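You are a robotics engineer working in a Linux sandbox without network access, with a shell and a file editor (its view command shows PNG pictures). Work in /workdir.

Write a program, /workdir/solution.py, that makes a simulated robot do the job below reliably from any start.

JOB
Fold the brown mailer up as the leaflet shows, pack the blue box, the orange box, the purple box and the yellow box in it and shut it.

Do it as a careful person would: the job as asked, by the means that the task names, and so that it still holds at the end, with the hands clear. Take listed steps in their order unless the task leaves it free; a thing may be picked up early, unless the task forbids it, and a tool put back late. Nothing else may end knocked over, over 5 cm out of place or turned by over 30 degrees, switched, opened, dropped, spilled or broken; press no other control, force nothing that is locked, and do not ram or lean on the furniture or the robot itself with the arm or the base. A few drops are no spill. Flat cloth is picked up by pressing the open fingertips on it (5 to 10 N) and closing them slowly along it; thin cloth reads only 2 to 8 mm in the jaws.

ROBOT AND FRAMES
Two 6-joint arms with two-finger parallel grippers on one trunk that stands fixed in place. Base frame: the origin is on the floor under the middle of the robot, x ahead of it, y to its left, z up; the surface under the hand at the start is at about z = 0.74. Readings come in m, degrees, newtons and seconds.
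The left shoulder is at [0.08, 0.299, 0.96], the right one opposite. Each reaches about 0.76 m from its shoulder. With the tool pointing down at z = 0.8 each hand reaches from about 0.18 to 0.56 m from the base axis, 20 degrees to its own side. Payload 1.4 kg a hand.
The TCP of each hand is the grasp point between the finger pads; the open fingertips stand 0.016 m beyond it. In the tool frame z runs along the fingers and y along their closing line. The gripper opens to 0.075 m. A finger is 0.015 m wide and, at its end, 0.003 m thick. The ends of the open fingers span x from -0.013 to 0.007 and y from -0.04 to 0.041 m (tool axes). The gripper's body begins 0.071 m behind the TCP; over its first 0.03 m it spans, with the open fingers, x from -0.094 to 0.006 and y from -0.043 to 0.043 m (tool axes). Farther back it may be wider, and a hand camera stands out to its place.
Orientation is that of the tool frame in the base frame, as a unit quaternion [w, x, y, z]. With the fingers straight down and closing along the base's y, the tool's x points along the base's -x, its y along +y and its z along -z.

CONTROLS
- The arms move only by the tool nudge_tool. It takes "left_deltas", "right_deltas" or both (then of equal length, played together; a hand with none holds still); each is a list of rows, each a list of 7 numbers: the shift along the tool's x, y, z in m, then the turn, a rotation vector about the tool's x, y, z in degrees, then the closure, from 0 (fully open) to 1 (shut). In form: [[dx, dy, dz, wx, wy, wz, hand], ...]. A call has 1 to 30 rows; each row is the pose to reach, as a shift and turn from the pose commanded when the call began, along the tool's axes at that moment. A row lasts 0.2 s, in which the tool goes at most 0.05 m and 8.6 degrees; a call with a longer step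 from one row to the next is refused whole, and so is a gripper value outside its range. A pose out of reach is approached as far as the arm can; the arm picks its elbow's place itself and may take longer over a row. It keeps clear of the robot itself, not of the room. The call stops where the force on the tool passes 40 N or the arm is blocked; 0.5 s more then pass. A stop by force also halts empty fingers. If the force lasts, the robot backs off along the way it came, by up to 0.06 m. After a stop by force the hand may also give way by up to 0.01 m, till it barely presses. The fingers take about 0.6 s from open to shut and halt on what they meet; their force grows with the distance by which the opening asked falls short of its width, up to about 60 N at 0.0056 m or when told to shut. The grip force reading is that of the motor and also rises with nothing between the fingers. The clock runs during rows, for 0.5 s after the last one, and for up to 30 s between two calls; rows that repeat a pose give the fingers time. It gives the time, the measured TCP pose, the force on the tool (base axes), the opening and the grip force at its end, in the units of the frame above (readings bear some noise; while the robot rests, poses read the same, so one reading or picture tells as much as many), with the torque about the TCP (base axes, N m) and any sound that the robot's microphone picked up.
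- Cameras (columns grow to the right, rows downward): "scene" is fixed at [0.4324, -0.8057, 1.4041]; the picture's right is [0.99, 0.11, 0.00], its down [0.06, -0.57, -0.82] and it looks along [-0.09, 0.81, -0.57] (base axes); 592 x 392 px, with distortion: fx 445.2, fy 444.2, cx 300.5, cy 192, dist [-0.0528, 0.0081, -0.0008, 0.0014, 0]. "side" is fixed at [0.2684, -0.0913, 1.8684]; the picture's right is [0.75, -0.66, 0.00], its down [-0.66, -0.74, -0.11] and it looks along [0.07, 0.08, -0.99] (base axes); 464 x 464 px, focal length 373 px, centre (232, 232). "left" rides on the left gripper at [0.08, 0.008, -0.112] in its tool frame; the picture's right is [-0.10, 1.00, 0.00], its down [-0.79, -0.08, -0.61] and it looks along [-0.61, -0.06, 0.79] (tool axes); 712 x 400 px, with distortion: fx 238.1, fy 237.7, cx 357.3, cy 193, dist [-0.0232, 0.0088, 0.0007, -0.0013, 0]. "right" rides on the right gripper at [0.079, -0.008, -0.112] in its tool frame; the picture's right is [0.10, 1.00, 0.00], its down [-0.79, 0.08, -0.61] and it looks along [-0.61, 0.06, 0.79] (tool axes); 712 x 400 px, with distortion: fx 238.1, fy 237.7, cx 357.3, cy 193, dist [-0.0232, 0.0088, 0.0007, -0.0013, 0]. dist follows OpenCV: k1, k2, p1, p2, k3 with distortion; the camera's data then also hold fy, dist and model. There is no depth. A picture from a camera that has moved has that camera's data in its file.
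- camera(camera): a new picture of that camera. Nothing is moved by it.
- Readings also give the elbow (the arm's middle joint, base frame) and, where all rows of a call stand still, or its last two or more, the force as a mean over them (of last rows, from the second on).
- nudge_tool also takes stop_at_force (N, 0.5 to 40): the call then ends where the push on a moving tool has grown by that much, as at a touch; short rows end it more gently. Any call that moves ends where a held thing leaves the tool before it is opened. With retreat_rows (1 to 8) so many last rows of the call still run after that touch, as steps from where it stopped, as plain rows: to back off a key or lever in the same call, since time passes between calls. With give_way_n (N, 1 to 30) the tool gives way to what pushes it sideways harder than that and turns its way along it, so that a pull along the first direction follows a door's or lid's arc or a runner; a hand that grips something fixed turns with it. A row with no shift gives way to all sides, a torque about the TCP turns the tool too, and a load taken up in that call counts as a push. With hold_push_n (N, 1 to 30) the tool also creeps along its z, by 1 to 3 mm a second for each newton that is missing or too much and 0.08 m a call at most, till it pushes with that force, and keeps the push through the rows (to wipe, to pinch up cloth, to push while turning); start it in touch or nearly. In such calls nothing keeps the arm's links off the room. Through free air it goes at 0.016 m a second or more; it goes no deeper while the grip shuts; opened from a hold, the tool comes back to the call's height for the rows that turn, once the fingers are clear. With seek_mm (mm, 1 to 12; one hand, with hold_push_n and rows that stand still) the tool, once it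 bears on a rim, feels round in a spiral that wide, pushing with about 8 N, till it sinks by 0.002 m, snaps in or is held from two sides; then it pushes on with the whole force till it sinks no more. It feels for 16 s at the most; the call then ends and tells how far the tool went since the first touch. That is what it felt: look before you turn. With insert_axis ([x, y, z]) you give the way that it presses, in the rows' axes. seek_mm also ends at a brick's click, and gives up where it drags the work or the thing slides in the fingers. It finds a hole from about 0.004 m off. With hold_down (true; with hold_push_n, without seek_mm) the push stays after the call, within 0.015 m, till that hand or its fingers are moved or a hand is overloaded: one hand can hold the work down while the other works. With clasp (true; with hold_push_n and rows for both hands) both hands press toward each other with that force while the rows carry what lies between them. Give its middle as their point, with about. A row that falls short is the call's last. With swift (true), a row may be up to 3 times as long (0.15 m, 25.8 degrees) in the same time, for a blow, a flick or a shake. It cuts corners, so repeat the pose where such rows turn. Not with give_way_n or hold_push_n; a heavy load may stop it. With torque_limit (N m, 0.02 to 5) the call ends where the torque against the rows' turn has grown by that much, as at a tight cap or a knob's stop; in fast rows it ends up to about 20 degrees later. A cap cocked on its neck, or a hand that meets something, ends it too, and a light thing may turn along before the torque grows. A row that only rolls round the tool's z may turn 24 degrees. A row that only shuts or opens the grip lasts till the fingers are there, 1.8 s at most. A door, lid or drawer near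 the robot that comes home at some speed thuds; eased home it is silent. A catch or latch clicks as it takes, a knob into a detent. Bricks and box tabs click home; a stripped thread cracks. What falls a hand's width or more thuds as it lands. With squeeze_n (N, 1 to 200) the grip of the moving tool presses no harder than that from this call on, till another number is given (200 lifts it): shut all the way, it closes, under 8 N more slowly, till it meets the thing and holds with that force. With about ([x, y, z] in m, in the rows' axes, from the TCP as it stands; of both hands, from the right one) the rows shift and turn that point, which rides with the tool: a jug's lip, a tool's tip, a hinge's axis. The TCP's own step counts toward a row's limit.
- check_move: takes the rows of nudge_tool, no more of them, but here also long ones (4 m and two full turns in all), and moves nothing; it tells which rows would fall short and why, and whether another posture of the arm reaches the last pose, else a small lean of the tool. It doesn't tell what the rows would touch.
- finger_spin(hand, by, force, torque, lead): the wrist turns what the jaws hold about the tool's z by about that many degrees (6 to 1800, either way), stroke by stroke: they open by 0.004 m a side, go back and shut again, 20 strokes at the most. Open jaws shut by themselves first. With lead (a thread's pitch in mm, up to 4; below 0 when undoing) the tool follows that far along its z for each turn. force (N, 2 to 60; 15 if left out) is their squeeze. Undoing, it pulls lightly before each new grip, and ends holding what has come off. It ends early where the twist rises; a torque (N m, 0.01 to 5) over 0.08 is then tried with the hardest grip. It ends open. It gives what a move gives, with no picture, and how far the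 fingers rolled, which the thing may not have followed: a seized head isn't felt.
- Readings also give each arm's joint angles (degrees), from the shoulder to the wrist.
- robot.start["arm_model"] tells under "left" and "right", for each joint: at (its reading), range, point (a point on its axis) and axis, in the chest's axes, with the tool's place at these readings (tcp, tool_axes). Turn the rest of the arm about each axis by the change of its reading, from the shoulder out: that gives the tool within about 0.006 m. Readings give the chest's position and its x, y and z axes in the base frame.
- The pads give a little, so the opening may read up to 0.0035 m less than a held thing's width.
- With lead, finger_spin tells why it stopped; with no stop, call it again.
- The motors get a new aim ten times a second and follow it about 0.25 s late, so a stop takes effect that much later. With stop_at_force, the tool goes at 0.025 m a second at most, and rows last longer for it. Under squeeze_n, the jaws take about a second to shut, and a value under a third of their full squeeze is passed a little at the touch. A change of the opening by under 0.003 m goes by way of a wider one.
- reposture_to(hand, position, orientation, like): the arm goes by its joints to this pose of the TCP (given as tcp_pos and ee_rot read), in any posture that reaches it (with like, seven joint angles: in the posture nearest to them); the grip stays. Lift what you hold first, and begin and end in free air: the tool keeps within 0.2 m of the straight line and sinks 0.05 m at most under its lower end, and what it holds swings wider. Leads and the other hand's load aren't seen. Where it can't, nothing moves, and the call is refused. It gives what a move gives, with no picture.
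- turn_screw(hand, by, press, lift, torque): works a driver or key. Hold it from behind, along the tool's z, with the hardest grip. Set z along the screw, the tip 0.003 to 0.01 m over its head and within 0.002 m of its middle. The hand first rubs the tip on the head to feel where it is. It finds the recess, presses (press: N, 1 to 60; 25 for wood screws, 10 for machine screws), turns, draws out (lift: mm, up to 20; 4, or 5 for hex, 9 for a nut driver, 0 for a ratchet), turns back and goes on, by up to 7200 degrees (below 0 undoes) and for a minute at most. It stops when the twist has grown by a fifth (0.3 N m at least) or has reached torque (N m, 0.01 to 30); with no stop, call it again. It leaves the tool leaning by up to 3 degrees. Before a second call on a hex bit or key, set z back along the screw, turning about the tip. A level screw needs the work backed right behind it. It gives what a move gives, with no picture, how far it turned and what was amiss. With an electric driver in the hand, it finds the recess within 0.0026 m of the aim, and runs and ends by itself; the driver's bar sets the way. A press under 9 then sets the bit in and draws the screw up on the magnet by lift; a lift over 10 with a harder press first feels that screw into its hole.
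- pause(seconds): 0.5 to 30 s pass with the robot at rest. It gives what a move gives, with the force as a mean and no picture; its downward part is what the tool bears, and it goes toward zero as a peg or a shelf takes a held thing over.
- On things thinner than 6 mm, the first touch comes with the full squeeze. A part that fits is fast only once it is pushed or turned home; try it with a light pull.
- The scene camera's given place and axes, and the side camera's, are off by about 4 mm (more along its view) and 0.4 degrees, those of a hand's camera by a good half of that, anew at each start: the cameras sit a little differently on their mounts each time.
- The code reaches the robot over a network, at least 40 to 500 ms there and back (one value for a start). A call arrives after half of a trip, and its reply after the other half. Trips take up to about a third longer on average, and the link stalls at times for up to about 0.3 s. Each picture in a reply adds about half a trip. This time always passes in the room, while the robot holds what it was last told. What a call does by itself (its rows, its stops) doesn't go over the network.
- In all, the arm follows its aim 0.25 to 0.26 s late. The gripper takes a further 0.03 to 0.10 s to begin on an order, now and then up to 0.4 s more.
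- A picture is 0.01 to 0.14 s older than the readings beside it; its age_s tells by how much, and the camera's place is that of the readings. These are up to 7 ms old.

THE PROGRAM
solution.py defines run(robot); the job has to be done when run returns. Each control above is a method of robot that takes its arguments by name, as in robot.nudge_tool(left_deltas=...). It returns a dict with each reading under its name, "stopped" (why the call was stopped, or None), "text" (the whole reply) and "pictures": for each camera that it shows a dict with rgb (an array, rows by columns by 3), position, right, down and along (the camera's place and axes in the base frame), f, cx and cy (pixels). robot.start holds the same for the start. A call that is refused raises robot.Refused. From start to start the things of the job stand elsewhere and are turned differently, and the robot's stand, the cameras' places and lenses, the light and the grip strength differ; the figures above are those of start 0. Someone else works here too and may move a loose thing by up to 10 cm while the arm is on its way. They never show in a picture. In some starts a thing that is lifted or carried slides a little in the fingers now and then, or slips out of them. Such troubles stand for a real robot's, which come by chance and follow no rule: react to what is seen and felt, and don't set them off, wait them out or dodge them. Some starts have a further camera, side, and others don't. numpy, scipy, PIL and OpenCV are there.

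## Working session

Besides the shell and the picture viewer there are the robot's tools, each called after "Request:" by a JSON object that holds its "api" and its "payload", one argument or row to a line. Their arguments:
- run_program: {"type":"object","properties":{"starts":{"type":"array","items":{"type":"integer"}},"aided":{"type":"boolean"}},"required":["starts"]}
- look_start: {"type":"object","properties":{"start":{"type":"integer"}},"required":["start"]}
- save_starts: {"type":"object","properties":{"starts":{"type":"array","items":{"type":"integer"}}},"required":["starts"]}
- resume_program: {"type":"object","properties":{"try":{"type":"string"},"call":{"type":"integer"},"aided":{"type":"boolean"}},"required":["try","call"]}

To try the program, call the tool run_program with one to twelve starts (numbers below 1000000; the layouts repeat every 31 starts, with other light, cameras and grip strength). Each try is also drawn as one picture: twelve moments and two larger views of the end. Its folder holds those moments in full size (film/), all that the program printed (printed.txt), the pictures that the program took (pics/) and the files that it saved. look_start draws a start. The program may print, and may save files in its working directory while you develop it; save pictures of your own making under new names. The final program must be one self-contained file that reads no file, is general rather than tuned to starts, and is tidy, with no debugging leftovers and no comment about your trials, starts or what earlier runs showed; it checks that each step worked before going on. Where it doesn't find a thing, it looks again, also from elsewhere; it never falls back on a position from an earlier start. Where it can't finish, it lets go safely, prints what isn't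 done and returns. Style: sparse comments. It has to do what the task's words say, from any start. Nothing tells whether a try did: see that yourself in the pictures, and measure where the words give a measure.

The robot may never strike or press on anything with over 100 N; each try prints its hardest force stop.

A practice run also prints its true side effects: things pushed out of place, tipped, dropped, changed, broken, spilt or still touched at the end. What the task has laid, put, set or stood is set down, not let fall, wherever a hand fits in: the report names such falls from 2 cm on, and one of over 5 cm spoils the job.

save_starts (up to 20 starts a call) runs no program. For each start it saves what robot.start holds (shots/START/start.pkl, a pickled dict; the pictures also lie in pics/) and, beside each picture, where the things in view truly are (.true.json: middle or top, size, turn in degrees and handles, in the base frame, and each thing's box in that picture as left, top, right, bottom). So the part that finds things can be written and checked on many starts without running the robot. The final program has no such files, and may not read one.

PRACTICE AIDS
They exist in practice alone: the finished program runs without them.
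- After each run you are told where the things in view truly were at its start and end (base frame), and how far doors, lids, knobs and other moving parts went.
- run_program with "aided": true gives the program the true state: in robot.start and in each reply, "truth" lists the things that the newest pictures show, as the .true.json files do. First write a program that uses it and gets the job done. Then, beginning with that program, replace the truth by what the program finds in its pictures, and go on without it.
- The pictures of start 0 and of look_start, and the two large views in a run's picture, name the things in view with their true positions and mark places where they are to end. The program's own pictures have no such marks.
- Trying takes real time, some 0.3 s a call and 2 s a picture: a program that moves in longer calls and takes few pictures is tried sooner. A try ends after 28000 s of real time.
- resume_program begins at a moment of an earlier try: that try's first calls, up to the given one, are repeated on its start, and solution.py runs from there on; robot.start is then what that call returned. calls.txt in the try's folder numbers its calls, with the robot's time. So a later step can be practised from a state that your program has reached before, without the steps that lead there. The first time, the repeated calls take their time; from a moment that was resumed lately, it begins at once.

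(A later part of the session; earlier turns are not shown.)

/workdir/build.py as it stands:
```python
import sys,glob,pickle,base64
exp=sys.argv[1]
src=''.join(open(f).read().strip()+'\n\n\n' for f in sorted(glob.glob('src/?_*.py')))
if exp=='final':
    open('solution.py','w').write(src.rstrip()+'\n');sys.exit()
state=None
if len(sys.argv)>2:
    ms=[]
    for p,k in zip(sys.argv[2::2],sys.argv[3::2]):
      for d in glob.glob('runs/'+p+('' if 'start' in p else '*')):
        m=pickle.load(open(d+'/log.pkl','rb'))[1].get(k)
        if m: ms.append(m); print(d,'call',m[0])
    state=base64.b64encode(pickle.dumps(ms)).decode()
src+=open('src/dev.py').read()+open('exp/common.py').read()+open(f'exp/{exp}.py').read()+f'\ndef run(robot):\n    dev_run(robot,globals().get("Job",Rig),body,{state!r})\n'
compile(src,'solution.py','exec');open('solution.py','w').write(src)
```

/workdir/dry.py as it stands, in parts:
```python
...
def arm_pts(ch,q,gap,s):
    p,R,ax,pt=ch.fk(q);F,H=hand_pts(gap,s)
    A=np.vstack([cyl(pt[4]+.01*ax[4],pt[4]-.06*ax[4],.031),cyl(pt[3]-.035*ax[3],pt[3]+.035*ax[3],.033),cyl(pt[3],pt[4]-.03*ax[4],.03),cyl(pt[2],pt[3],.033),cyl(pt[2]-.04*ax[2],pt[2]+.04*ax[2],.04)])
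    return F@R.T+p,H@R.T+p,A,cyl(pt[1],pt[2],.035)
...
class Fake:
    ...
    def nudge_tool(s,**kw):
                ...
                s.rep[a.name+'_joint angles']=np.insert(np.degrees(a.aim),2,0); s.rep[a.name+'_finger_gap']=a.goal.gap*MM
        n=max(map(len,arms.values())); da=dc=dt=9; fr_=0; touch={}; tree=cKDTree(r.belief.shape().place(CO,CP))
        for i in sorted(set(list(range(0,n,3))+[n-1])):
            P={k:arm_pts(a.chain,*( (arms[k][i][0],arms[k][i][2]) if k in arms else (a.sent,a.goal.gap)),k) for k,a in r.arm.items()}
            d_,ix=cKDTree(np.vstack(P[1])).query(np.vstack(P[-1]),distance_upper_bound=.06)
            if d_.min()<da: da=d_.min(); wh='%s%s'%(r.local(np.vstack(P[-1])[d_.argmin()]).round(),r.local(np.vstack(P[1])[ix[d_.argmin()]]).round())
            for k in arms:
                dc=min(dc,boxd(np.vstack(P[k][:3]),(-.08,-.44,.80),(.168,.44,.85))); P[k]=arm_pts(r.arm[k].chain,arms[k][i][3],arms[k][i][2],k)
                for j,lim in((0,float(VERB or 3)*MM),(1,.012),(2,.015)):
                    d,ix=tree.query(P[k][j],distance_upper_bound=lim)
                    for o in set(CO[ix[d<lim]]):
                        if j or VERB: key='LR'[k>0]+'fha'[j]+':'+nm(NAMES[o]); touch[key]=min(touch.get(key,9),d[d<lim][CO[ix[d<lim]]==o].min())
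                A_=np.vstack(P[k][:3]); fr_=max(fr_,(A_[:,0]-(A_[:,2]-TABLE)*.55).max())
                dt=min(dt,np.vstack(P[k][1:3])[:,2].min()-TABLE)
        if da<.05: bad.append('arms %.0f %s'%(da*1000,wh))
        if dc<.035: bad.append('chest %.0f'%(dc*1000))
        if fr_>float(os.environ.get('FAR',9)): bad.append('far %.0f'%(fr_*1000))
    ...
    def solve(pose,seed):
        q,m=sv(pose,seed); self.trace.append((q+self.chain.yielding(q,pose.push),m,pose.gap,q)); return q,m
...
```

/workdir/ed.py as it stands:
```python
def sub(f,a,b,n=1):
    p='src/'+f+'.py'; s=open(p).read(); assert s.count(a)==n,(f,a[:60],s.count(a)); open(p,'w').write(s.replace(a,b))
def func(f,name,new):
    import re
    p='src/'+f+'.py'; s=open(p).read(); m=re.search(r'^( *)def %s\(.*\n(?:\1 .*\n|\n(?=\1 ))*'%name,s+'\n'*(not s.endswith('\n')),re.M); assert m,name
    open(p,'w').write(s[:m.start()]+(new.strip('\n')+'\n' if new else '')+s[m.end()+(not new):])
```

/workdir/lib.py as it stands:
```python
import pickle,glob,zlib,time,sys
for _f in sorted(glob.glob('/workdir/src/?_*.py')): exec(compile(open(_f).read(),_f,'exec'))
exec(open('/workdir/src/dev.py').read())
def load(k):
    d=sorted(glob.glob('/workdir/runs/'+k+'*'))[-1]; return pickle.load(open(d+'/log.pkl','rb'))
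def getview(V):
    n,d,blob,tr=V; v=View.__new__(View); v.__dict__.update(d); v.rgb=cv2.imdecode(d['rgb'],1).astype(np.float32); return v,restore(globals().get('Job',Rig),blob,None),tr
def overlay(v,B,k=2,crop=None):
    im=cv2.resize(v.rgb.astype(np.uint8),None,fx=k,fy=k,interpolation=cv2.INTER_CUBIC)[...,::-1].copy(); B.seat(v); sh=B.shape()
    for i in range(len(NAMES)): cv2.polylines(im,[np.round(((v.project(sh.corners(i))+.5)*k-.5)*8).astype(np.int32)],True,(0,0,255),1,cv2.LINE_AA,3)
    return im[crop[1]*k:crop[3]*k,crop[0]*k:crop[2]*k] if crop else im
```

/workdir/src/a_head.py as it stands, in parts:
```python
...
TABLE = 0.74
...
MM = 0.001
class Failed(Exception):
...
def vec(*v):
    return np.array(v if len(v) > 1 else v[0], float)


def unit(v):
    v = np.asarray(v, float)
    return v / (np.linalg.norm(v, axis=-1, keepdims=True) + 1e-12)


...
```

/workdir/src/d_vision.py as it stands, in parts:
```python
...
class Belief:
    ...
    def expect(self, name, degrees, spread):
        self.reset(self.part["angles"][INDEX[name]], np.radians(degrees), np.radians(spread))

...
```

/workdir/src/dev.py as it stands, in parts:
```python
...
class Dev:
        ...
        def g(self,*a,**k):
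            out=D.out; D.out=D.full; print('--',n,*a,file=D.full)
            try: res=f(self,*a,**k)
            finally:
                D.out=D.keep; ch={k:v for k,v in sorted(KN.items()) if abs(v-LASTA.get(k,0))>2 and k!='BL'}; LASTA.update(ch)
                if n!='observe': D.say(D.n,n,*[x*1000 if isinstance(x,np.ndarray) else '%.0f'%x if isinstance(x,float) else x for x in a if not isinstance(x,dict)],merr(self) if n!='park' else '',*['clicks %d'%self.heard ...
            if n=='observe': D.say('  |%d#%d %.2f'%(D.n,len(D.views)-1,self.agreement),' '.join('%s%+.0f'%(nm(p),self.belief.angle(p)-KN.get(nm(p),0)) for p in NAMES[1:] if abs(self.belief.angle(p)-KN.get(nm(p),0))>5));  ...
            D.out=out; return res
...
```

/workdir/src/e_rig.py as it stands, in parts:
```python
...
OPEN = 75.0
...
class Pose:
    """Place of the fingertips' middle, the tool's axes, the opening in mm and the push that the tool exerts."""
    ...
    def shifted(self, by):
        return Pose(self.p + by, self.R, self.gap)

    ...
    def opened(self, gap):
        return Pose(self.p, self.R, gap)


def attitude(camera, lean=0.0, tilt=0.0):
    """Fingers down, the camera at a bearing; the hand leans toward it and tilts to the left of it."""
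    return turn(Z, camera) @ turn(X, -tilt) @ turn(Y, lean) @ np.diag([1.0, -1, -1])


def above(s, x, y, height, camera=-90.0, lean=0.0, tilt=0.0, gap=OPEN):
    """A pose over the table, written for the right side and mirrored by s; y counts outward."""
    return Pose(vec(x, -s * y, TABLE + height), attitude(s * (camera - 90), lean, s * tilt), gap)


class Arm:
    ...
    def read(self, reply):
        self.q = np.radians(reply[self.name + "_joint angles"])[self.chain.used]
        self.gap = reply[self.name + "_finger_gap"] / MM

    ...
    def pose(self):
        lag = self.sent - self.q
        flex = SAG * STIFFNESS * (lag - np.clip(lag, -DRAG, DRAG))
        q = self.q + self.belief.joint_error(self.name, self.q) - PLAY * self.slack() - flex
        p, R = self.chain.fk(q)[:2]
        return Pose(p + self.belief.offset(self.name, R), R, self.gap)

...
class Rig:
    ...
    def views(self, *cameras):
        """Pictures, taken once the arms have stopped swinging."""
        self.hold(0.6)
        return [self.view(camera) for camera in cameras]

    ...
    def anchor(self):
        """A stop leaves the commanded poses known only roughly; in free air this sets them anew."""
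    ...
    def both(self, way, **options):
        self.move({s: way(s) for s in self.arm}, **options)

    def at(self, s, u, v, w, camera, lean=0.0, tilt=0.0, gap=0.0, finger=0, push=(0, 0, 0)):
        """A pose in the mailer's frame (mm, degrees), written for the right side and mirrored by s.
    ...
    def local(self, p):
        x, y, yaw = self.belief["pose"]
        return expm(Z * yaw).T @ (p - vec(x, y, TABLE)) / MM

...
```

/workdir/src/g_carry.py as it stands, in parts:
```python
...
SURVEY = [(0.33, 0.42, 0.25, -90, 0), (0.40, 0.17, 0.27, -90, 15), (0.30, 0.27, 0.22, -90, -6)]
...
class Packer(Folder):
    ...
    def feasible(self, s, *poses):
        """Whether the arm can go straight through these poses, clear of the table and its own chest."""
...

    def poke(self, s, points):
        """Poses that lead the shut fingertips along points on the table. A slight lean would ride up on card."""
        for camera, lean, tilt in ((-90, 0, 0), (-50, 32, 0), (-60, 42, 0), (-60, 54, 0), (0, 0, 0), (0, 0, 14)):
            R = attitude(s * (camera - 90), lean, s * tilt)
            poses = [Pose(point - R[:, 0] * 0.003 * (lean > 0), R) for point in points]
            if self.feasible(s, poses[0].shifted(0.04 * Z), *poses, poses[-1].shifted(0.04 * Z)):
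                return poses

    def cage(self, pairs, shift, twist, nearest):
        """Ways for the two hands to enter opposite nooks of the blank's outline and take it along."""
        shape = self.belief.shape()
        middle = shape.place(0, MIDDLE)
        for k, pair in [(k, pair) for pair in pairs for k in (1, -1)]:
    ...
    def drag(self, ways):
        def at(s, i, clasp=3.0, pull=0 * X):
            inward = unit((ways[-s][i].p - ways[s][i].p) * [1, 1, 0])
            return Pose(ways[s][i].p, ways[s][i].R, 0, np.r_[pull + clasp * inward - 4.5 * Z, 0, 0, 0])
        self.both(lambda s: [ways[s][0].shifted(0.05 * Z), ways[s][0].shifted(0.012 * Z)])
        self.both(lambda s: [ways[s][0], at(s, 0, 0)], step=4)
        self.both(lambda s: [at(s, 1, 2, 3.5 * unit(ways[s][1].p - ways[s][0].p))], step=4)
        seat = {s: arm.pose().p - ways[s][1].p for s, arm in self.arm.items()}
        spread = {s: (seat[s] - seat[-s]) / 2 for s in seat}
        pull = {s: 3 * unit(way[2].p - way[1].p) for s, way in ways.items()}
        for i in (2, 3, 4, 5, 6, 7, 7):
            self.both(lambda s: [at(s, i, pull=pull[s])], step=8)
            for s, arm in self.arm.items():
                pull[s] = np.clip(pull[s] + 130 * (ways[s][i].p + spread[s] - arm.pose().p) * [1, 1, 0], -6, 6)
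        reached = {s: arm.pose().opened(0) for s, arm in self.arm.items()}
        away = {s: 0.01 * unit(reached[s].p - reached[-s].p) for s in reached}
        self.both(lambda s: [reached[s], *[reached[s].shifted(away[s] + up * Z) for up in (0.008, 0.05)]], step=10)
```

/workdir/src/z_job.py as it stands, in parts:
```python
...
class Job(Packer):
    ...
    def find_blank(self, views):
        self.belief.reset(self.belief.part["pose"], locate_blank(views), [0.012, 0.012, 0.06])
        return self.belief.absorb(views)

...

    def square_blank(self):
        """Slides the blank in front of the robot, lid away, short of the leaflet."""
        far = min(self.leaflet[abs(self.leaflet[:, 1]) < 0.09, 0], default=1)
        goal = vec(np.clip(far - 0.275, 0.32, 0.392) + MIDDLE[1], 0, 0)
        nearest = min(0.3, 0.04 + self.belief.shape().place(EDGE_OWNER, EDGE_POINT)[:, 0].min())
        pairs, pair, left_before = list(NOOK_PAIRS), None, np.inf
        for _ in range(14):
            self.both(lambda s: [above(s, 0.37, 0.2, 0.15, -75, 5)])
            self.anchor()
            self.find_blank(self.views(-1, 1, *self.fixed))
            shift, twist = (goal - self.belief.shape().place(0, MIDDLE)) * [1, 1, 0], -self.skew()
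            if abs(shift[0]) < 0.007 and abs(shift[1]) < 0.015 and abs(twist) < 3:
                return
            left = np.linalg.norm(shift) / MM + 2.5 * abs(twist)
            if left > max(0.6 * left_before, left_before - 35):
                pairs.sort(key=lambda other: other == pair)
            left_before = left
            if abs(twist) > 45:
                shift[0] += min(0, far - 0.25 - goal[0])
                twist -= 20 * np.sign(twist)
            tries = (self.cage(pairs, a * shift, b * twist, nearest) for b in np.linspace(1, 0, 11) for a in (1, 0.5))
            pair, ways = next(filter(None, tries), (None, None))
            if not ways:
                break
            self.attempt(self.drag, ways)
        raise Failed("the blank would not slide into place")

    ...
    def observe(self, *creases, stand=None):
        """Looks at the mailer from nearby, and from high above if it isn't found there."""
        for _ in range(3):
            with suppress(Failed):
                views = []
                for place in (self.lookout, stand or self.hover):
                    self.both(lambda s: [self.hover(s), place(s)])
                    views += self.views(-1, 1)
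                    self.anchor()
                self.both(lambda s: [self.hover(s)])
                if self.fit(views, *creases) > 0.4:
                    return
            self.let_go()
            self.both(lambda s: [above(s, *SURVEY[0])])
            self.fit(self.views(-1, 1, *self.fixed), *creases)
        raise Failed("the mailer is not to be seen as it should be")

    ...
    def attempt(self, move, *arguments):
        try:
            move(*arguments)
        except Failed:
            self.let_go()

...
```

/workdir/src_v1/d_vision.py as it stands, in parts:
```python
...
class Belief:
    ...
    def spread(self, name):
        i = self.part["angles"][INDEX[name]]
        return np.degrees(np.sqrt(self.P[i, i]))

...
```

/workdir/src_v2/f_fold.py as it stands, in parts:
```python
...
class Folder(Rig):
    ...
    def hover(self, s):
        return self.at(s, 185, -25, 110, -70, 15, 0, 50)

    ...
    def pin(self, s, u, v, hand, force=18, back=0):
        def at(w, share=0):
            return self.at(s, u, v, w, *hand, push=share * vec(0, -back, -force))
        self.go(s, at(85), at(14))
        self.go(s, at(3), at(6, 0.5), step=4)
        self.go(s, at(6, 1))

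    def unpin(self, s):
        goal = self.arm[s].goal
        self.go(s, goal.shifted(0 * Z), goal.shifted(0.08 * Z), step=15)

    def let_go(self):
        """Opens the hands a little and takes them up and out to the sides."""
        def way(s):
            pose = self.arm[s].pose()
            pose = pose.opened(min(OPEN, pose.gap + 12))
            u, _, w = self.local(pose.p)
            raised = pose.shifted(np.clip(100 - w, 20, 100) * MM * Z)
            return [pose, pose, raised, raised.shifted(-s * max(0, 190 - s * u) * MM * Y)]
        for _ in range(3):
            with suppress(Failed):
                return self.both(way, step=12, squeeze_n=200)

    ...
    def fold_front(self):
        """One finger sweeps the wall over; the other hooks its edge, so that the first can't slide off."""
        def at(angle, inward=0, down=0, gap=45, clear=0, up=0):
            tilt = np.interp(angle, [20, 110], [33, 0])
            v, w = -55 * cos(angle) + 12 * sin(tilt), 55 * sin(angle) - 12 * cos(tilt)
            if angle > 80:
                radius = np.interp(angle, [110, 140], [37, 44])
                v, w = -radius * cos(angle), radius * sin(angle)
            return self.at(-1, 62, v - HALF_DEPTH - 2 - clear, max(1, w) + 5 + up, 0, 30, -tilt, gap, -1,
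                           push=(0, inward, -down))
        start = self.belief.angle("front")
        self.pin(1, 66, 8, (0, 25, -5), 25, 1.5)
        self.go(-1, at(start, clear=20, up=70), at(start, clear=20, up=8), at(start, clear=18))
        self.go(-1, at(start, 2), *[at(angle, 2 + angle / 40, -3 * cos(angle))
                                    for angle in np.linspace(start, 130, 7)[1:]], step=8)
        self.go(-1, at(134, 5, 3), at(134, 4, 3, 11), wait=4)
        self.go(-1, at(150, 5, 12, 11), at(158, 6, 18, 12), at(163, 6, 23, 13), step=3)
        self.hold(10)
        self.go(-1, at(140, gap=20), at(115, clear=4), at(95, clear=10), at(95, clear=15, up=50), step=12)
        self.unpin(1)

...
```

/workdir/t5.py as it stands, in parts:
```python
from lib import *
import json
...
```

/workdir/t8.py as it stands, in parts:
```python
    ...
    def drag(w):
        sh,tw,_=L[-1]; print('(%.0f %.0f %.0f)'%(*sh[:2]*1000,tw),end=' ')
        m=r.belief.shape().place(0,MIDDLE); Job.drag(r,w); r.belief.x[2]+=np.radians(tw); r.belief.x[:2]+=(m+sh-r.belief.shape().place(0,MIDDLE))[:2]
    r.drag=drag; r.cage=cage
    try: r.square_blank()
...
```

```bash
cd /workdir && python3 - <<'EOF'
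from ed import *
func('g_carry','poke','''
    def poke(self, s, points):
        """Poses that lead the shut fingertips along points on the table.

        A slight lean would ride up on card, and a leaning finger that is pushed ahead would jam."""
        for camera, lean, tilt in ((-90, 0, 0), (-50, 32, 0), (-60, 42, 0), (-60, 54, 0), (0, 0, 0), (0, 0, 14)):
            R = attitude(s * (camera - 90), lean, s * tilt)
            poses = [Pose(point - R[:, 0] * 0.003 * (lean > 0), R) for point in points]
            jams = (unit(np.diff(points, axis=0)) @ R[:, 2]).max() > 0.3
            if not jams and self.feasible(s, poses[0].shifted(0.04 * Z), *poses, poses[-1].shifted(0.04 * Z)):
                return poses
''')
sub('g_carry','''            for s, arm in self.arm.items():
                pull[s] = np.clip(pull[s] + 130 * (ways[s][i].p + spread[s] - arm.pose().p) * [1, 1, 0], -6, 6)
        reached =''','''            for s, arm in self.arm.items():
                lag = (ways[s][i].p + spread[s] - arm.pose().p) * [1, 1, 0]
                if np.linalg.norm(lag) > 0.055:
                    return
                pull[s] = np.clip(pull[s] + 130 * lag, -6, 6)

    def leave_nooks(self):
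        reached =''')
sub('f_fold','''            pose = pose.opened(min(OPEN, pose.gap + 12))
            u, _, w = self.local(pose.p)
            raised = pose.shifted(np.clip(100 - w, 20, 100) * MM * Z)
            return [pose, pose, raised, raised.shifted(-s * max(0, 190 - s * u) * MM * Y)]''','''            pose = pose.opened(min(OPEN, pose.gap + 12) if pose.gap > 0.5 else 0)
            raised = pose.shifted(np.clip(TABLE + 0.1 - pose.p[2], 0.02, 0.1) * Z)
            outward = max(0, 0.19 + s * (pose.p[1] - self.belief["pose"][1]))
            return [pose, pose, raised, raised.shifted(-s * outward * Y)]''')
sub('f_fold','Opens the hands a little and takes them up and out to the sides.','Opens hands that hold something and takes both up and out to the sides.')
sub('z_job','''            self.both(lambda s: [above(s, 0.37, 0.2, 0.15, -75, 5)])
            self.anchor()
            self.find_blank(self.views(-1, 1, *self.fixed))
''','''            self.look_at_blank()
''')
sub('z_job','''            self.attempt(self.drag, ways)
''','''            with suppress(Failed):
                self.drag(ways)
            self.attempt(self.leave_nooks)
''')
sub('z_job','''    def square_blank(self):''','''    def look_at_blank(self):
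        for stand in [(0.37, 0.2, 0.15, -75, 5)] + SURVEY:
            self.both(lambda s: [above(s, *stand)])
            self.anchor()
            x, P = self.belief.x.copy(), self.belief.P.copy()
            if self.find_blank(self.views(-1, 1, *self.fixed)) > 0.45:
                return
            self.belief.x, self.belief.P = x, P
        raise Failed("the blank is not to be seen lying flat")

    def square_blank(self):''')
sub('f_fold','at(150, 5, 12, 11), at(158, 6, 18, 12), at(163, 6, 23, 13)','at(150, 8, 12, 11), at(158, 8, 18, 12), at(163, 6, 23, 13)')
s=open('t8.py').read().replace('Job.drag(r,w);','Job.drag(r,w); r.leave_nooks();').replace('r.drag=drag;','r.drag=drag; r.attempt=lambda *a:0;'); open('t8.py','w').write(s)
EOF
(python3 t8.py $(seq 0 15) > /tmp/a1 2>&1 &  python3 t8.py $(seq 16 30) > /tmp/a2 2>&1; wait); cat /tmp/a1 /tmp/a2 | sed -E 's/[0-9]+ (drag|leave_nooks|look_at_blank):[0-9]+ (LEAD[0-9.]+ ?|chest [23][0-9] ?)+$//' | tr '\n' ' ' | sed 's/layout/\n/g' | tr -s ' ' | cut -c1-220; python3 build.py k1 105_start93 263 102_start85 246
```

```text
 0 Traceback (most recent call last): File "/workdir/t8.py", line 15, in <module> try: r.square_blank() ~~~~~~~~~~~~~~^^ File "/workdir/src/z_job.py", line 89, in square_blank self.look_at_blank() ~~~~~~~~~~~~~~~~~~^^ Fi
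 16 Traceback (most recent call last): File "/workdir/t8.py", line 15, in <module> try: r.square_blank() ~~~~~~~~~~~~~~^^ File "/workdir/src/z_job.py", line 89, in square_blank self.look_at_blank() ~~~~~~~~~~~~~~~~~~^^ F
runs/105_start93 call 263
runs/102_start85 call 246
```

Request:
{"api": "resume_program", "payload": {
  "try": "105_start93",
  "call": 263,
  "aided": true
}}

```text
start 93: the program ran to its end; ended at 561 s after 22 calls; force stops 1, the hardest at 40 N; side effects: none; picture: runs/106_start93/film.png
truly, at the start (base frame, m): brown mailer middle [0.367, 0.074, 0.741], turned -57.0 degrees; blue box middle [0.437, 0.413, 0.757], turned -144.0 degrees; brown mailer inside top [0.37, 0.076, 0.743], turned -57.0 degrees; orange box middle [0.533, 0.366, 0.754], turned -100.0 degrees; purple box middle [0.547, -0.188, 0.754], turned 52.0 degrees; yellow box middle [0.363, -0.308, 0.751], turned 104.0 degrees; brown mailer front wall middle [0.296, 0.029, 0.741], turned to 0.0 degrees (shut 90.0, open 0.0); brown mailer right front ear middle [0.365, -0.076, 0.741], turned to -0.0 degrees (shut 90.0, open 0.0); brown mailer right outer wall middle [0.438, -0.036, 0.741], turned to -0.0 degrees (shut 90.0, open 0.0); brown mailer right wall top middle [0.455, -0.062, 0.741], turned to 0.0 degrees (shut 90.0, open 0.0); brown mailer left front ear middle [0.23, 0.134, 0.741], turned to -0.0 degrees (shut 90.0, open 0.0); brown mailer right inner wall middle [0.471, -0.088, 0.741], turned to 0.0 degrees (shut 90.0, open 0.0); brown mailer left outer wall middle [0.296, 0.184, 0.741], turned to -0.0 degrees (shut 90.0, open 0.0); brown mailer back wall middle [0.438, 0.12, 0.741], turned to -0.0 degrees (shut 90.0, open 0.0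); brown mailer right back ear middle [0.504, 0.014, 0.741], turned to 0.0 degrees (shut 90.0, open 0.0); brown mailer left wall top middle [0.279, 0.21, 0.741], turned to 0.0 degrees (shut 90.0, open 0.0)
truly, at the end (base frame, m): brown mailer middle [0.426, 0.001, 0.741], turned -90.0 degrees; blue box middle [0.365, 0.451, 0.757], turned -179.0 degrees; brown mailer inside top [0.43, 0.001, 0.743], turned -90.0 degrees; orange box middle [0.486, 0.448, 0.754], turned 1.0 degrees; purple box middle [0.489, -0.448, 0.754], turned -1.0 degrees; yellow box middle [0.374, -0.449, 0.751], turned 0.0 degrees; brown mailer right inner wall middle [0.425, -0.175, 0.771], turned to 5.9 degrees (shut 90.0, open 0.0); brown mailer left inner wall middle [0.427, 0.177, 0.771], turned to 3.5 degrees (shut 90.0, open 0.0); brown mailer left front ear middle [0.356, 0.119, 0.77], turned to -45.2 degrees (shut 90.0, open 0.0); brown mailer right lid wing middle [0.497, -0.112, 0.851], turned to 0.1 degrees (shut 90.0, open 0.0); brown mailer right wall top middle [0.425, -0.16, 0.745], turned to 53.5 degrees (shut 90.0, open 0.0); brown mailer right front ear middle [0.354, -0.116, 0.77], turned to -45.2 degrees (shut 90.0, open 0.0); brown mailer left wall top middle [0.427, 0.161, 0.745], turned to 54.4 degrees (shut 90.0, open 0.0); brown mailer left lid wing middle [0.499, 0.112, 0.851], turned to 0.8 degrees (shut 90.0, open 0.0); brown mailer left outer wall middle [0.427, 0.132, 0.742], turned to 0.5 degrees (shut 90.0, open 0.0); brown mailer right outer wall middle [0.425, -0.13, 0.742], turned to 0.8 degrees (shut 90.0, open 0.0)
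truly, parts that move: brown mailer front wall turns from 90 (shut) to 0 (open) degrees: 0 at the start, 0 to 161.7 on the way, 96.8 at the end; brown mailer right front ear turns from 90 (shut) to 0 (open) degrees: -0 at the start, -78.8 to 1 on the way, -45.2 at the end; brown mailer right outer wall turns from 90 (shut) to 0 (open) degrees: -0 at the start, -0.1 to 5.5 on the way, 0.8 at the end; brown mailer right wall top turns from 90 (shut) to 0 (open) degrees: 0 at the start, 0 to 97.6 on the way, 53.5 at the end; brown mailer left front ear turns from 90 (shut) to 0 (open) degrees: -0 at the start, -78.9 to 0.2 on the way, -45.2 at the end; brown mailer right inner wall turns from 90 (shut) to 0 (open) degrees: 0 at the start, 0 to 17.5 on the way, 5.9 at the end; brown mailer left outer wall turns from 90 (shut) to 0 (open) degrees: -0 at the start, -0.1 to 5.2 on the way, 0.5 at the end; brown mailer back wall turns from 90 (shut) to 0 (open) degrees: -0 at the start, -0 to 162.4 on the way, 82.4 at the end
```

```bash
cd /workdir && d=$(ls -d runs/* | tail -1); echo $d; grep -v pic $d/full.txt | cut -c1-150 | sed -n 5,9p
```

```text
runs/106_start93
267 L(-63 -118 23.0)e(-1 -2 -2)F(1 -1 2)g46 
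268 L(-63 -32 35.8)e(-1 0 -1)F(-2 -10 1)g46 M(2 8 1 y-1) F127 lbe-44
269 L(-62 -25 35.1)e(0 4 0)F(0 1 3)g11 F135 lfe-2 rfe-2
270 L(-57 -20 36.7)e(5 -3 19)F(1 0 2)g12 F146 lfe-27 rfe-27 stops so far: 1, the hardest at 40 N stopped in row 12 (right hand): the force on the tool
271 L(-60 -12 20.9)e(2 4 3)F(-1 -9 26)g13 R(62 3 4.4)e(-4 -5 -2)F(-3 2 16)g0 F162 lfe-79 rfe-79 stops so far: 1, the hardest at 40 N
```

```bash
cd /workdir && python3 - <<'EOF'
from ed import *
sub('f_fold','self.pin(1, 66, 8, (0, 25, -5), 25, 1.5)','self.pin(1, 66, 21, (0, 25, -5), 25, 1.5)')
sub('f_fold','at(150, 8, 12, 11), at(158, 8, 18, 12)','at(150, 6, 12, 11), at(158, 6, 18, 12)')
s=open('t8.py').read().replace('r.attempt=lambda','r.attempt=r.anchor=lambda'); open('t8.py','w').write(s)
EOF
cat > exp/d4.py <<'EOF'
def body(r):
    r.expect(1,{'front':33,'back':84,'lid':0,**{('back ear',s):-44 for s in(-1,1)},**{('top',s):55 for s in (-1,1)}})
    r.both(lambda s:[r.hover(s)]); r.fold_front(); r.both(lambda s:[r.hover(s)])
EOF
sed 's/(1,.012),(2,.015)/(1,.03),(2,.03)/' dry.py > dry2.py; python3 dry2.py d4 .42 0 -90; rm dry2.py
(python3 t8.py $(seq 0 15) > /tmp/a1 2>&1 &  python3 t8.py $(seq 16 30) > /tmp/a2 2>&1; wait); cat /tmp/a1 /tmp/a2 | sed -E 's/[0-9]+ (drag|leave_nooks|look_at_blank):[0-9]+ (LEAD[0-9.]+ ?|chest [23][0-9] ?)+$//' | tr '\n' ' ' | sed 's/layout/\n/g' | tr -s ' ' | cut -c1-220; python3 build.py k1 105_start93 263 102_start85 246
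```

```text
2 fold_front:184 Rh:T 16 Rh:rw 9 Rh:L 11 Ra:T 3
3 fold_front:184 Rh:rw 8 Rh:L 10 Rh:ri 23 Ra:T 2
4 fold_front:184 LEAD0.81 Rh:rw 8 Rh:L 10 Rh:ri 25 Ra:T 2
8 fold_front:189 Lh:li 25
9 fold_front:191 Lh:li 27
10 fold_front:192 arms 45 [-21. -38. 223.][ 17. -32. 201.] Rh:rw 8 Rh:L 10 Rh:ri 25 Ra:T 2 Rh:T 18
11 body:3 Rh:rw 29 Rh:L 27 Rh:T 16
11 calls

 0 Traceback (most recent call last): File "/workdir/t8.py", line 15, in <module> try: r.square_blank() ~~~~~~~~~~~~~~^^ File "/workdir/src/z_job.py", line 105, in square_blank self.drag(ways) ~~~~~~~~~^^^^^^ File "/work
 16 Traceback (most recent call last): File "/workdir/t8.py", line 15, in <module> try: r.square_blank() ~~~~~~~~~~~~~~^^ File "/workdir/src/z_job.py", line 105, in square_blank self.drag(ways) ~~~~~~~~~^^^^^^ File "/wor
runs/105_start93 call 263
runs/102_start85 call 246
```

Request:
{"api": "resume_program", "payload": {
  "try": "105_start93",
  "call": 263,
  "aided": true
}}

```text
start 93: the program ran to its end; ended at 556 s after 19 calls; force stops 0; side effects: none; picture: runs/107_start93/film.png
truly, at the start (base frame, m): brown mailer middle [0.367, 0.074, 0.741], turned -57.0 degrees; blue box middle [0.437, 0.413, 0.757], turned -144.0 degrees; brown mailer inside top [0.37, 0.076, 0.743], turned -57.0 degrees; orange box middle [0.533, 0.366, 0.754], turned -100.0 degrees; purple box middle [0.547, -0.188, 0.754], turned 52.0 degrees; yellow box middle [0.363, -0.308, 0.751], turned 104.0 degrees; brown mailer front wall middle [0.296, 0.029, 0.741], turned to 0.0 degrees (shut 90.0, open 0.0); brown mailer right front ear middle [0.365, -0.076, 0.741], turned to -0.0 degrees (shut 90.0, open 0.0); brown mailer right outer wall middle [0.438, -0.036, 0.741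], turned to -0.0 degrees (shut 90.0, open 0.0); brown mailer right wall top middle [0.455, -0.062, 0.741], turned to 0.0 degrees (shut 90.0, open 0.0); brown mailer left front ear middle [0.23, 0.134, 0.741], turned to -0.0 degrees (shut 90.0, open 0.0); brown mailer right inner wall middle [0.471, -0.088, 0.741], turned to 0.0 degrees (shut 90.0, open 0.0); brown mailer left outer wall middle [0.296, 0.184, 0.741], turned to -0.0 degrees (shut 90.0, open 0.0); brown mailer back wall middle [0.438, 0.12, 0.741], turned to -0.0 degrees (shut 90.0, open 0.0); brown mailer right back ear middle [0.504, 0.014, 0.741], turned to 0.0 degrees (shut 90.0, open 0.0); brown mailer left wall top middle [0.279, 0.21, 0.741], turned to 0.0 degrees (shut 90.0, open 0.0)
truly, at the end (base frame, m): brown mailer middle [0.426, 0.0, 0.742], turned -90.0 degrees; blue box middle [0.365, 0.451, 0.757], turned -179.0 degrees; brown mailer inside top [0.43, 0.0, 0.743], turned -90.0 degrees; orange box middle [0.486, 0.448, 0.754], turned 1.0 degrees; purple box middle [0.489, -0.448, 0.754], turned -1.0 degrees; yellow box middle [0.374, -0.449, 0.751], turned 0.0 degrees; brown mailer right inner wall middle [0.427, -0.176, 0.77], turned to 5.8 degrees (shut 90.0, open 0.0); brown mailer left inner wall middle [0.425, 0.177, 0.77], turned to 3.6 degrees (shut 90.0, open 0.0); brown mailer left front ear middle [0.355, 0.117, 0.769], turned to -45.1 degrees (shut 90.0, open 0.0); brown mailer right front ear middle [0.356, -0.118, 0.77], turned to -45.0 degrees (shut 90.0, open 0.0); brown mailer right wall top middle [0.427, -0.16, 0.744], turned to 53.4 degrees (shut 90.0, open 0.0); brown mailer right lid wing middle [0.502, -0.112, 0.851], turned to 0.1 degrees (shut 90.0, open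 0.0); brown mailer left wall top middle [0.425, 0.16, 0.745], turned to 54.4 degrees (shut 90.0, open 0.0); brown mailer left lid wing middle [0.5, 0.112, 0.851], turned to 0.9 degrees (shut 90.0, open 0.0); brown mailer right outer wall middle [0.427, -0.131, 0.742], turned to 0.0 degrees (shut 90.0, open 0.0); brown mailer left outer wall middle [0.426, 0.131, 0.742], turned to 0.2 degrees (shut 90.0, open 0.0)
truly, parts that move: brown mailer front wall turns from 90 (shut) to 0 (open) degrees: 0 at the start, 0 to 161.5 on the way, 96.5 at the end; brown mailer right front ear turns from 90 (shut) to 0 (open) degrees: -0 at the start, -78.9 to 0.9 on the way, -45 at the end; brown mailer right outer wall turns from 90 (shut) to 0 (open) degrees: -0 at the start, -0 to 0.7 on the way, 0 at the end; brown mailer right wall top turns from 90 (shut) to 0 (open) degrees: 0 at the start, 0 to 53.8 on the way, 53.4 at the end; brown mailer left front ear turns from 90 (shut) to 0 (open) degrees: -0 at the start, -78.9 to 0.2 on the way, -45.1 at the end; brown mailer right inner wall turns from 90 (shut) to 0 (open) degrees: 0 at the start, 0 to 6 on the way, 5.8 at the end; brown mailer left outer wall turns from 90 (shut) to 0 (open) degrees: -0 at the start, -0 to 0.9 on the way, 0.2 at the end; brown mailer back wall turns from 90 (shut) to 0 (open) degrees: -0 at the start, -0 to 82.3 on the way, 81.4 at the end
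```

```bash
cd /workdir && d=$(ls -d runs/* | tail -1); echo $d; grep -v pic $d/full.txt | cut -c1-190 | sed -n 2,10p
```

```text
runs/107_start93
264 R(60 32 26.9)e(-6 11 13)F(0 0 2)g0 M(2 6 2 y0) tilt1 B82 BL80 F34 L-2 li4 lt55 rbe-44 ri6 rt54 the right forearm leant on something, up to 8 N
265 R(62 24 5.2)e(-4 3 -1)F(-1 1 8)g0 BL76 L-6 the right forearm leant on something, up to 7 N
266 R(61 24 5.6)e(-5 3 0)F(-1 3 15)g0 
267 L(-64 -117 23.1)e(-2 -1 -2)F(1 -1 2)g46 
268 L(-64 -30 35.6)e(-2 1 -1)F(-2 -10 1)g46 F130 lbe-41 rbe-46
269 L(-63 -26 36.5)e(-1 3 1)F(0 -1 3)g11 F134
270 L(-61 -14 21.9)e(1 2 4)F(1 -8 25)g13 M(2 8 1 y-1) F161 lfe-78 rfe-78
272 L(-63 -71 89.6)e(-1 -1 -2)F(-1 0 -3)g45 F96 lfe-45 rfe-45
273 R(66 21 81.9)e(0 0 -4)F(0 2 -3)g0 BL80 L-2 rbe-43
```

```bash
cd /workdir && tail -3 /tmp/a1; sed 's/(1,.012),(2,.015)/(1,.04),(2,.04)/' dry.py > dry2.py; cat > exp/d5.py <<'EOF'
def body(r):
    r.expect(1,{'front':33,'back':82,'lid':0,**{('back ear',s):-44 for s in(-1,1)}})
    for a in ((66,8,(0,25,-5)),(66,21,(0,25,-5)),(66,19,(0,25,-9)),(66,18,(0,25,-10)),(66,18,(-15,25,-3))):
        print(a); r.both(lambda s:[r.hover(s)]); r.pin(1,*a,25,1.5); r.unpin(1)
EOF
python3 dry2.py d5 .42 0 -90 | grep -v body:5.*body
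```

```text
    sh,tw,_=L[-1]; print('(%.0f %.0f %.0f)'%(*sh[:2]*1000,tw),end=' ')
    ^^^^^^^
ValueError: too many values to unpack (expected 3)
(66, 8, (0, 25, -5))
2 body:4 Rh:T 30 Rh:rw 25 Rh:L 27 Ra:T 2
3 body:4 Rh:rw 24 Rh:L 26 Ra:T 2
4 body:4 LEAD0.82 Rh:rw 24 Rh:L 26 Ra:T 2
5 body:4 Rh:rw 24 Rh:L 26 Ra:T 2 Rh:T 37
(66, 21, (0, 25, -5))
6 body:4 Rh:T 32
7 body:4 Rh:T 23 Rh:rw 12 Rh:L 14 Ra:T 1
8 body:4 Rh:rw 11 Rh:L 13 Ra:T 1 Ra:L 38
9 body:4 LEAD0.81 Rh:rw 11 Rh:L 13 Ra:L 38 Ra:T 2
10 body:4 Rh:rw 11 Rh:L 13 Ra:L 38 Ra:T 2 Rh:T 24
(66, 19, (0, 25, -9))
11 body:4 Rh:rw 34 Rh:L 33 Rh:T 23
12 body:4 Rh:T 29 Rh:rw 20 Rh:L 23 Ra:T 2
13 body:4 Rh:rw 19 Rh:L 21 Ra:T 1
14 body:4 LEAD0.74 Rh:rw 19 Rh:L 21 Ra:T 2
15 body:4 Rh:rw 19 Rh:L 21 Ra:T 2 Rh:T 33
(66, 18, (0, 25, -10))
16 body:4 Rh:L 40 Rh:T 30
17 body:4 Rh:T 31 Rh:rw 23 Rh:L 25 Ra:T 2
18 body:4 Rh:rw 21 Rh:L 24 Ra:T 1
19 body:4 LEAD0.73 Rh:rw 21 Rh:L 24 Ra:T 1
20 body:4 Rh:rw 21 Rh:L 24 Ra:T 1 Rh:T 35
(66, 18, (-15, 25, -3))
21 body:4 Rh:T 33
22 body:4 Rh:T 18 Rh:rw 21 Rh:L 9 Ra:T 2
23 body:4 Rh:rw 20 Rh:L 8 Ra:T 1
24 body:4 LEAD0.79 Rh:rw 20 Rh:L 8 Ra:T 1
25 body:4 Rh:rw 20 Rh:L 8 Ra:T 1 Rh:T 14
25 calls
```

```bash
cd /workdir && rm dry2.py; cat > exp/d5.py <<'EOF'
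def body(r):
    for a in ((66,8,(0,25,-5)),(66,21,(0,25,-5)),(66,19,(0,25,-9)),(66,18,(0,25,-10)),(66,18,(0,33,-7)),(72,18,(0,35,-6)),(75,18,(0,30,-7))):
        arm=r.arm[1]; o=[]
        for w in (40,14,6):
            q,m=arm.solve(r.at(1,a[0],a[1],w,*a[2]),arm.aim); P=arm_pts(arm.chain,q,0,1); L=vec([r.local(p) for p in np.vstack(P[1:3])])
            k=(L[:,0]<90)&(L[:,2]<213); c=56.5+L[k,2]*.14-L[k,1]; o.append('%.0f%s'%(c.min(),L[k][c.argmin()].round()))
        print(a,*o,m.round(4))
EOF
python3 dry.py d5 .42 0 -90; sed -i 's/sh,tw,_=L\[-1\]/_,sh,tw,_=L[-1]/' t8.py
(python3 t8.py $(seq 0 15) > /tmp/a1 2>&1 &  python3 t8.py $(seq 16 30) > /tmp/a2 2>&1; wait); cat /tmp/a1 /tmp/a2 | sed -E 's/[0-9]+ (drag|leave_nooks|look_at_blank):[0-9]+ (LEAD[0-9.]+ ?|chest [23][0-9] ?)+$//' | tr '\n' ' ' | sed 's/layout/\n/g' | tr -s ' ' | cut -c1-220
```

```text
(66, 8, (0, 25, -5)) 31[ 72.  55. 212.] -6[ 72.  91. 204.] -7[ 72.  91. 196.] 0.0
(66, 21, (0, 25, -5)) 17[ 73.  69. 212.] -20[ 74. 105. 204.] -21[ 74. 105. 196.] 0.0
(66, 19, (0, 25, -9)) 27[ 90.  48. 130.] -3[ 73.  89. 209.] -4[ 73.  89. 201.] 0.0
(66, 18, (0, 25, -10)) 29[ 90.  46. 131.] 1[ 72.  84. 210.] 0[ 72.  84. 202.] 0.0
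(66, 18, (0, 33, -7)) 26[ 85.  49. 136.] -8[ 89.  92. 197.] -9[ 89.  92. 189.] 0.0
(72, 18, (0, 35, -6)) 25[ 86.  51. 140.] -5[ 87.  89. 196.] -6[ 87.  89. 188.] 0.0
(75, 18, (0, 30, -7)) 26[ 89.  49. 137.] -8[ 88.  92. 198.] -9[ 88.  92. 190.] 0.0
0 calls

 0 (33 -100 -33) 1s 
 1 (30 45 -12) 1s 
 2 (-47 -43 13) 1s 
 3 (31 39 -35) 1s 
 4 (25 -1 -7) 1s 
 5 (65 -22 12) 1s 
 6 (13 -67 -12) 1s 
 7 (-7 70 -35) 4 drag:247 LEAD0.77 arms 32 [ 15. 132. 101.][ 45. 129. 91.] 5 drag:252 LEAD0.75 arms 36 [ 13. 139. 99.][ 46. 127. 90.] (0 0 -20) 2s 
 8 (-62 -39 -32) 1s 
 9 (4 -72 -11) 1s 
 10 (46 -60 -36) 1s 
 11 (-1 -110 13) 1s 
 12 (90 29 -13) 1s 
 13 (69 -91 29) 1s 
 14 (-64 -148 -13) 1s 
 15 (52 -159 11) 1s 
 16 (-8 48 -1) 1s 
 17 (7 29 38) 1s 
 18 (59 95 -17) 1s 
 19 (-12 65 -4) 1s 
 20 (-43 87 6) 1s 
 21 (11 56 -35) 1s 
 22 (67 23 -37) 1s 
 23 (-79 -43 2) 1s 
 24 (-62 87 40) 1s 
 25 (0 -11 -8) 1s 
 26 (-25 111 -40) 4 drag:247 LEAD0.74 arms 31 [ 15. 122. 100.][ 40. 117. 82.] 5 drag:252 LEAD0.78 arms 32 [ 13. 129. 98.][ 42. 126. 86.] 6 drag:252 LEAD0.80 arms 49 [ -7. 178. 84.][ 36. 155. 86.] (0 -0 -20) 3s 
 27 (-26 -103 -1) 1s 
 28 (27 100 20) (0 0 73) (23 0 28) 5s 
 29 (-46 -36 -28) 1s 
 30 (17 -74 78) 12 leave_nooks:262 right LIMIT (0 0 78) (20 0 20) 7s 
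```

```bash
cd /workdir && sed -i 's/.max() > 0.3$/.max() > 9.3/' src/g_carry.py && python3 t8.py 7 26 28 30 | grep -v '^[0-9]* drag:[0-9]* LEAD[0-9. LEAD]*$' | cut -c1-150; sed -i 's/.max() > 9.3$/.max() > 0.3/' src/g_carry.py; grep -n 'jams =' src/g_carry.py
python3 - <<'EOF'
from ed import *
sub('f_fold','self.pin(1, 66, 21, (0, 25, -5), 25, 1.5)','self.pin(1, 66, 18, (0, 25, -9.5), 26, 1)')
EOF
cat > t33.py <<'EOF'
from lib import *
for d in sorted(glob.glob('runs/105*'))[:12:2]:
    log,marks,views=pickle.load(open(d+'/log.pkl','rb')); a,b=marks['make_room'][0],marks['square_blank'][0]; o=[]
    V=[v for v in views if a<v[0]<=b]; k=2+len(getview(V[0])[1].fixed)
    for i in range(0,len(V),k):
        G=[getview(v) for v in V[i:i+k]]; o.append('%.2f'%G[-1][1].find_blank([g[0] for g in G]))
    print(d,*o)
EOF
python3 t33.py; python3 dry.py d4 .42 0 -90
```

```text
layout 7 (-7 70 -35) 4 drag:247 LEAD0.77 arms 32 [ 15. 132. 101.][ 45. 129.  91.]
5 drag:252 LEAD0.75 arms 36 [ 13. 139.  99.][ 46. 127.  90.]
(0 0 -20) 21 drag:252 LEAD0.92
2s
layout 26 (-25 111 -40) 4 drag:247 LEAD0.74 arms 31 [ 15. 122. 100.][ 40. 117.  82.]
5 drag:252 LEAD0.78 arms 32 [ 13. 129.  98.][ 42. 126.  86.]
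6 drag:252 LEAD0.80 arms 49 [ -7. 178.  84.][ 36. 155.  86.]
(0 -0 -20) 21 drag:252 LEAD0.92
2s
layout 28 (27 100 20) (0 0 73) 16 drag:247 LEAD0.82
(23 0 28) 4s
layout 30 (17 -74 94) 10 drag:252 chest 28
11 drag:252 LEAD0.88 chest 27
12 leave_nooks:262 chest 25
(0 0 62) 16 drag:247 LEAD0.92
(20 0 20) 4s
221:            jams = (unit(np.diff(points, axis=0)) @ R[:, 2]).max() > 0.3
runs/105_start86 0.97 0.97
runs/105_start88 0.96 0.97 0.97
runs/105_start90 0.97 0.03 0.95 0.96 0.94 0.97 0.96
runs/105_start92 0.97 0.89 0.90 0.94 0.89 0.93 0.92 0.95 0.94 0.94
runs/105_start94 0.97 0.97 0.97
runs/105_start96 0.97 0.97 0.97
2 fold_front:184 Ra:T 2
3 fold_front:184 Ra:T 1
4 fold_front:184 LEAD0.75 Ra:T 1
10 fold_front:192 arms 46 [-21. -17. 225.][ 17. -12. 202.] Ra:T 1
11 calls
```

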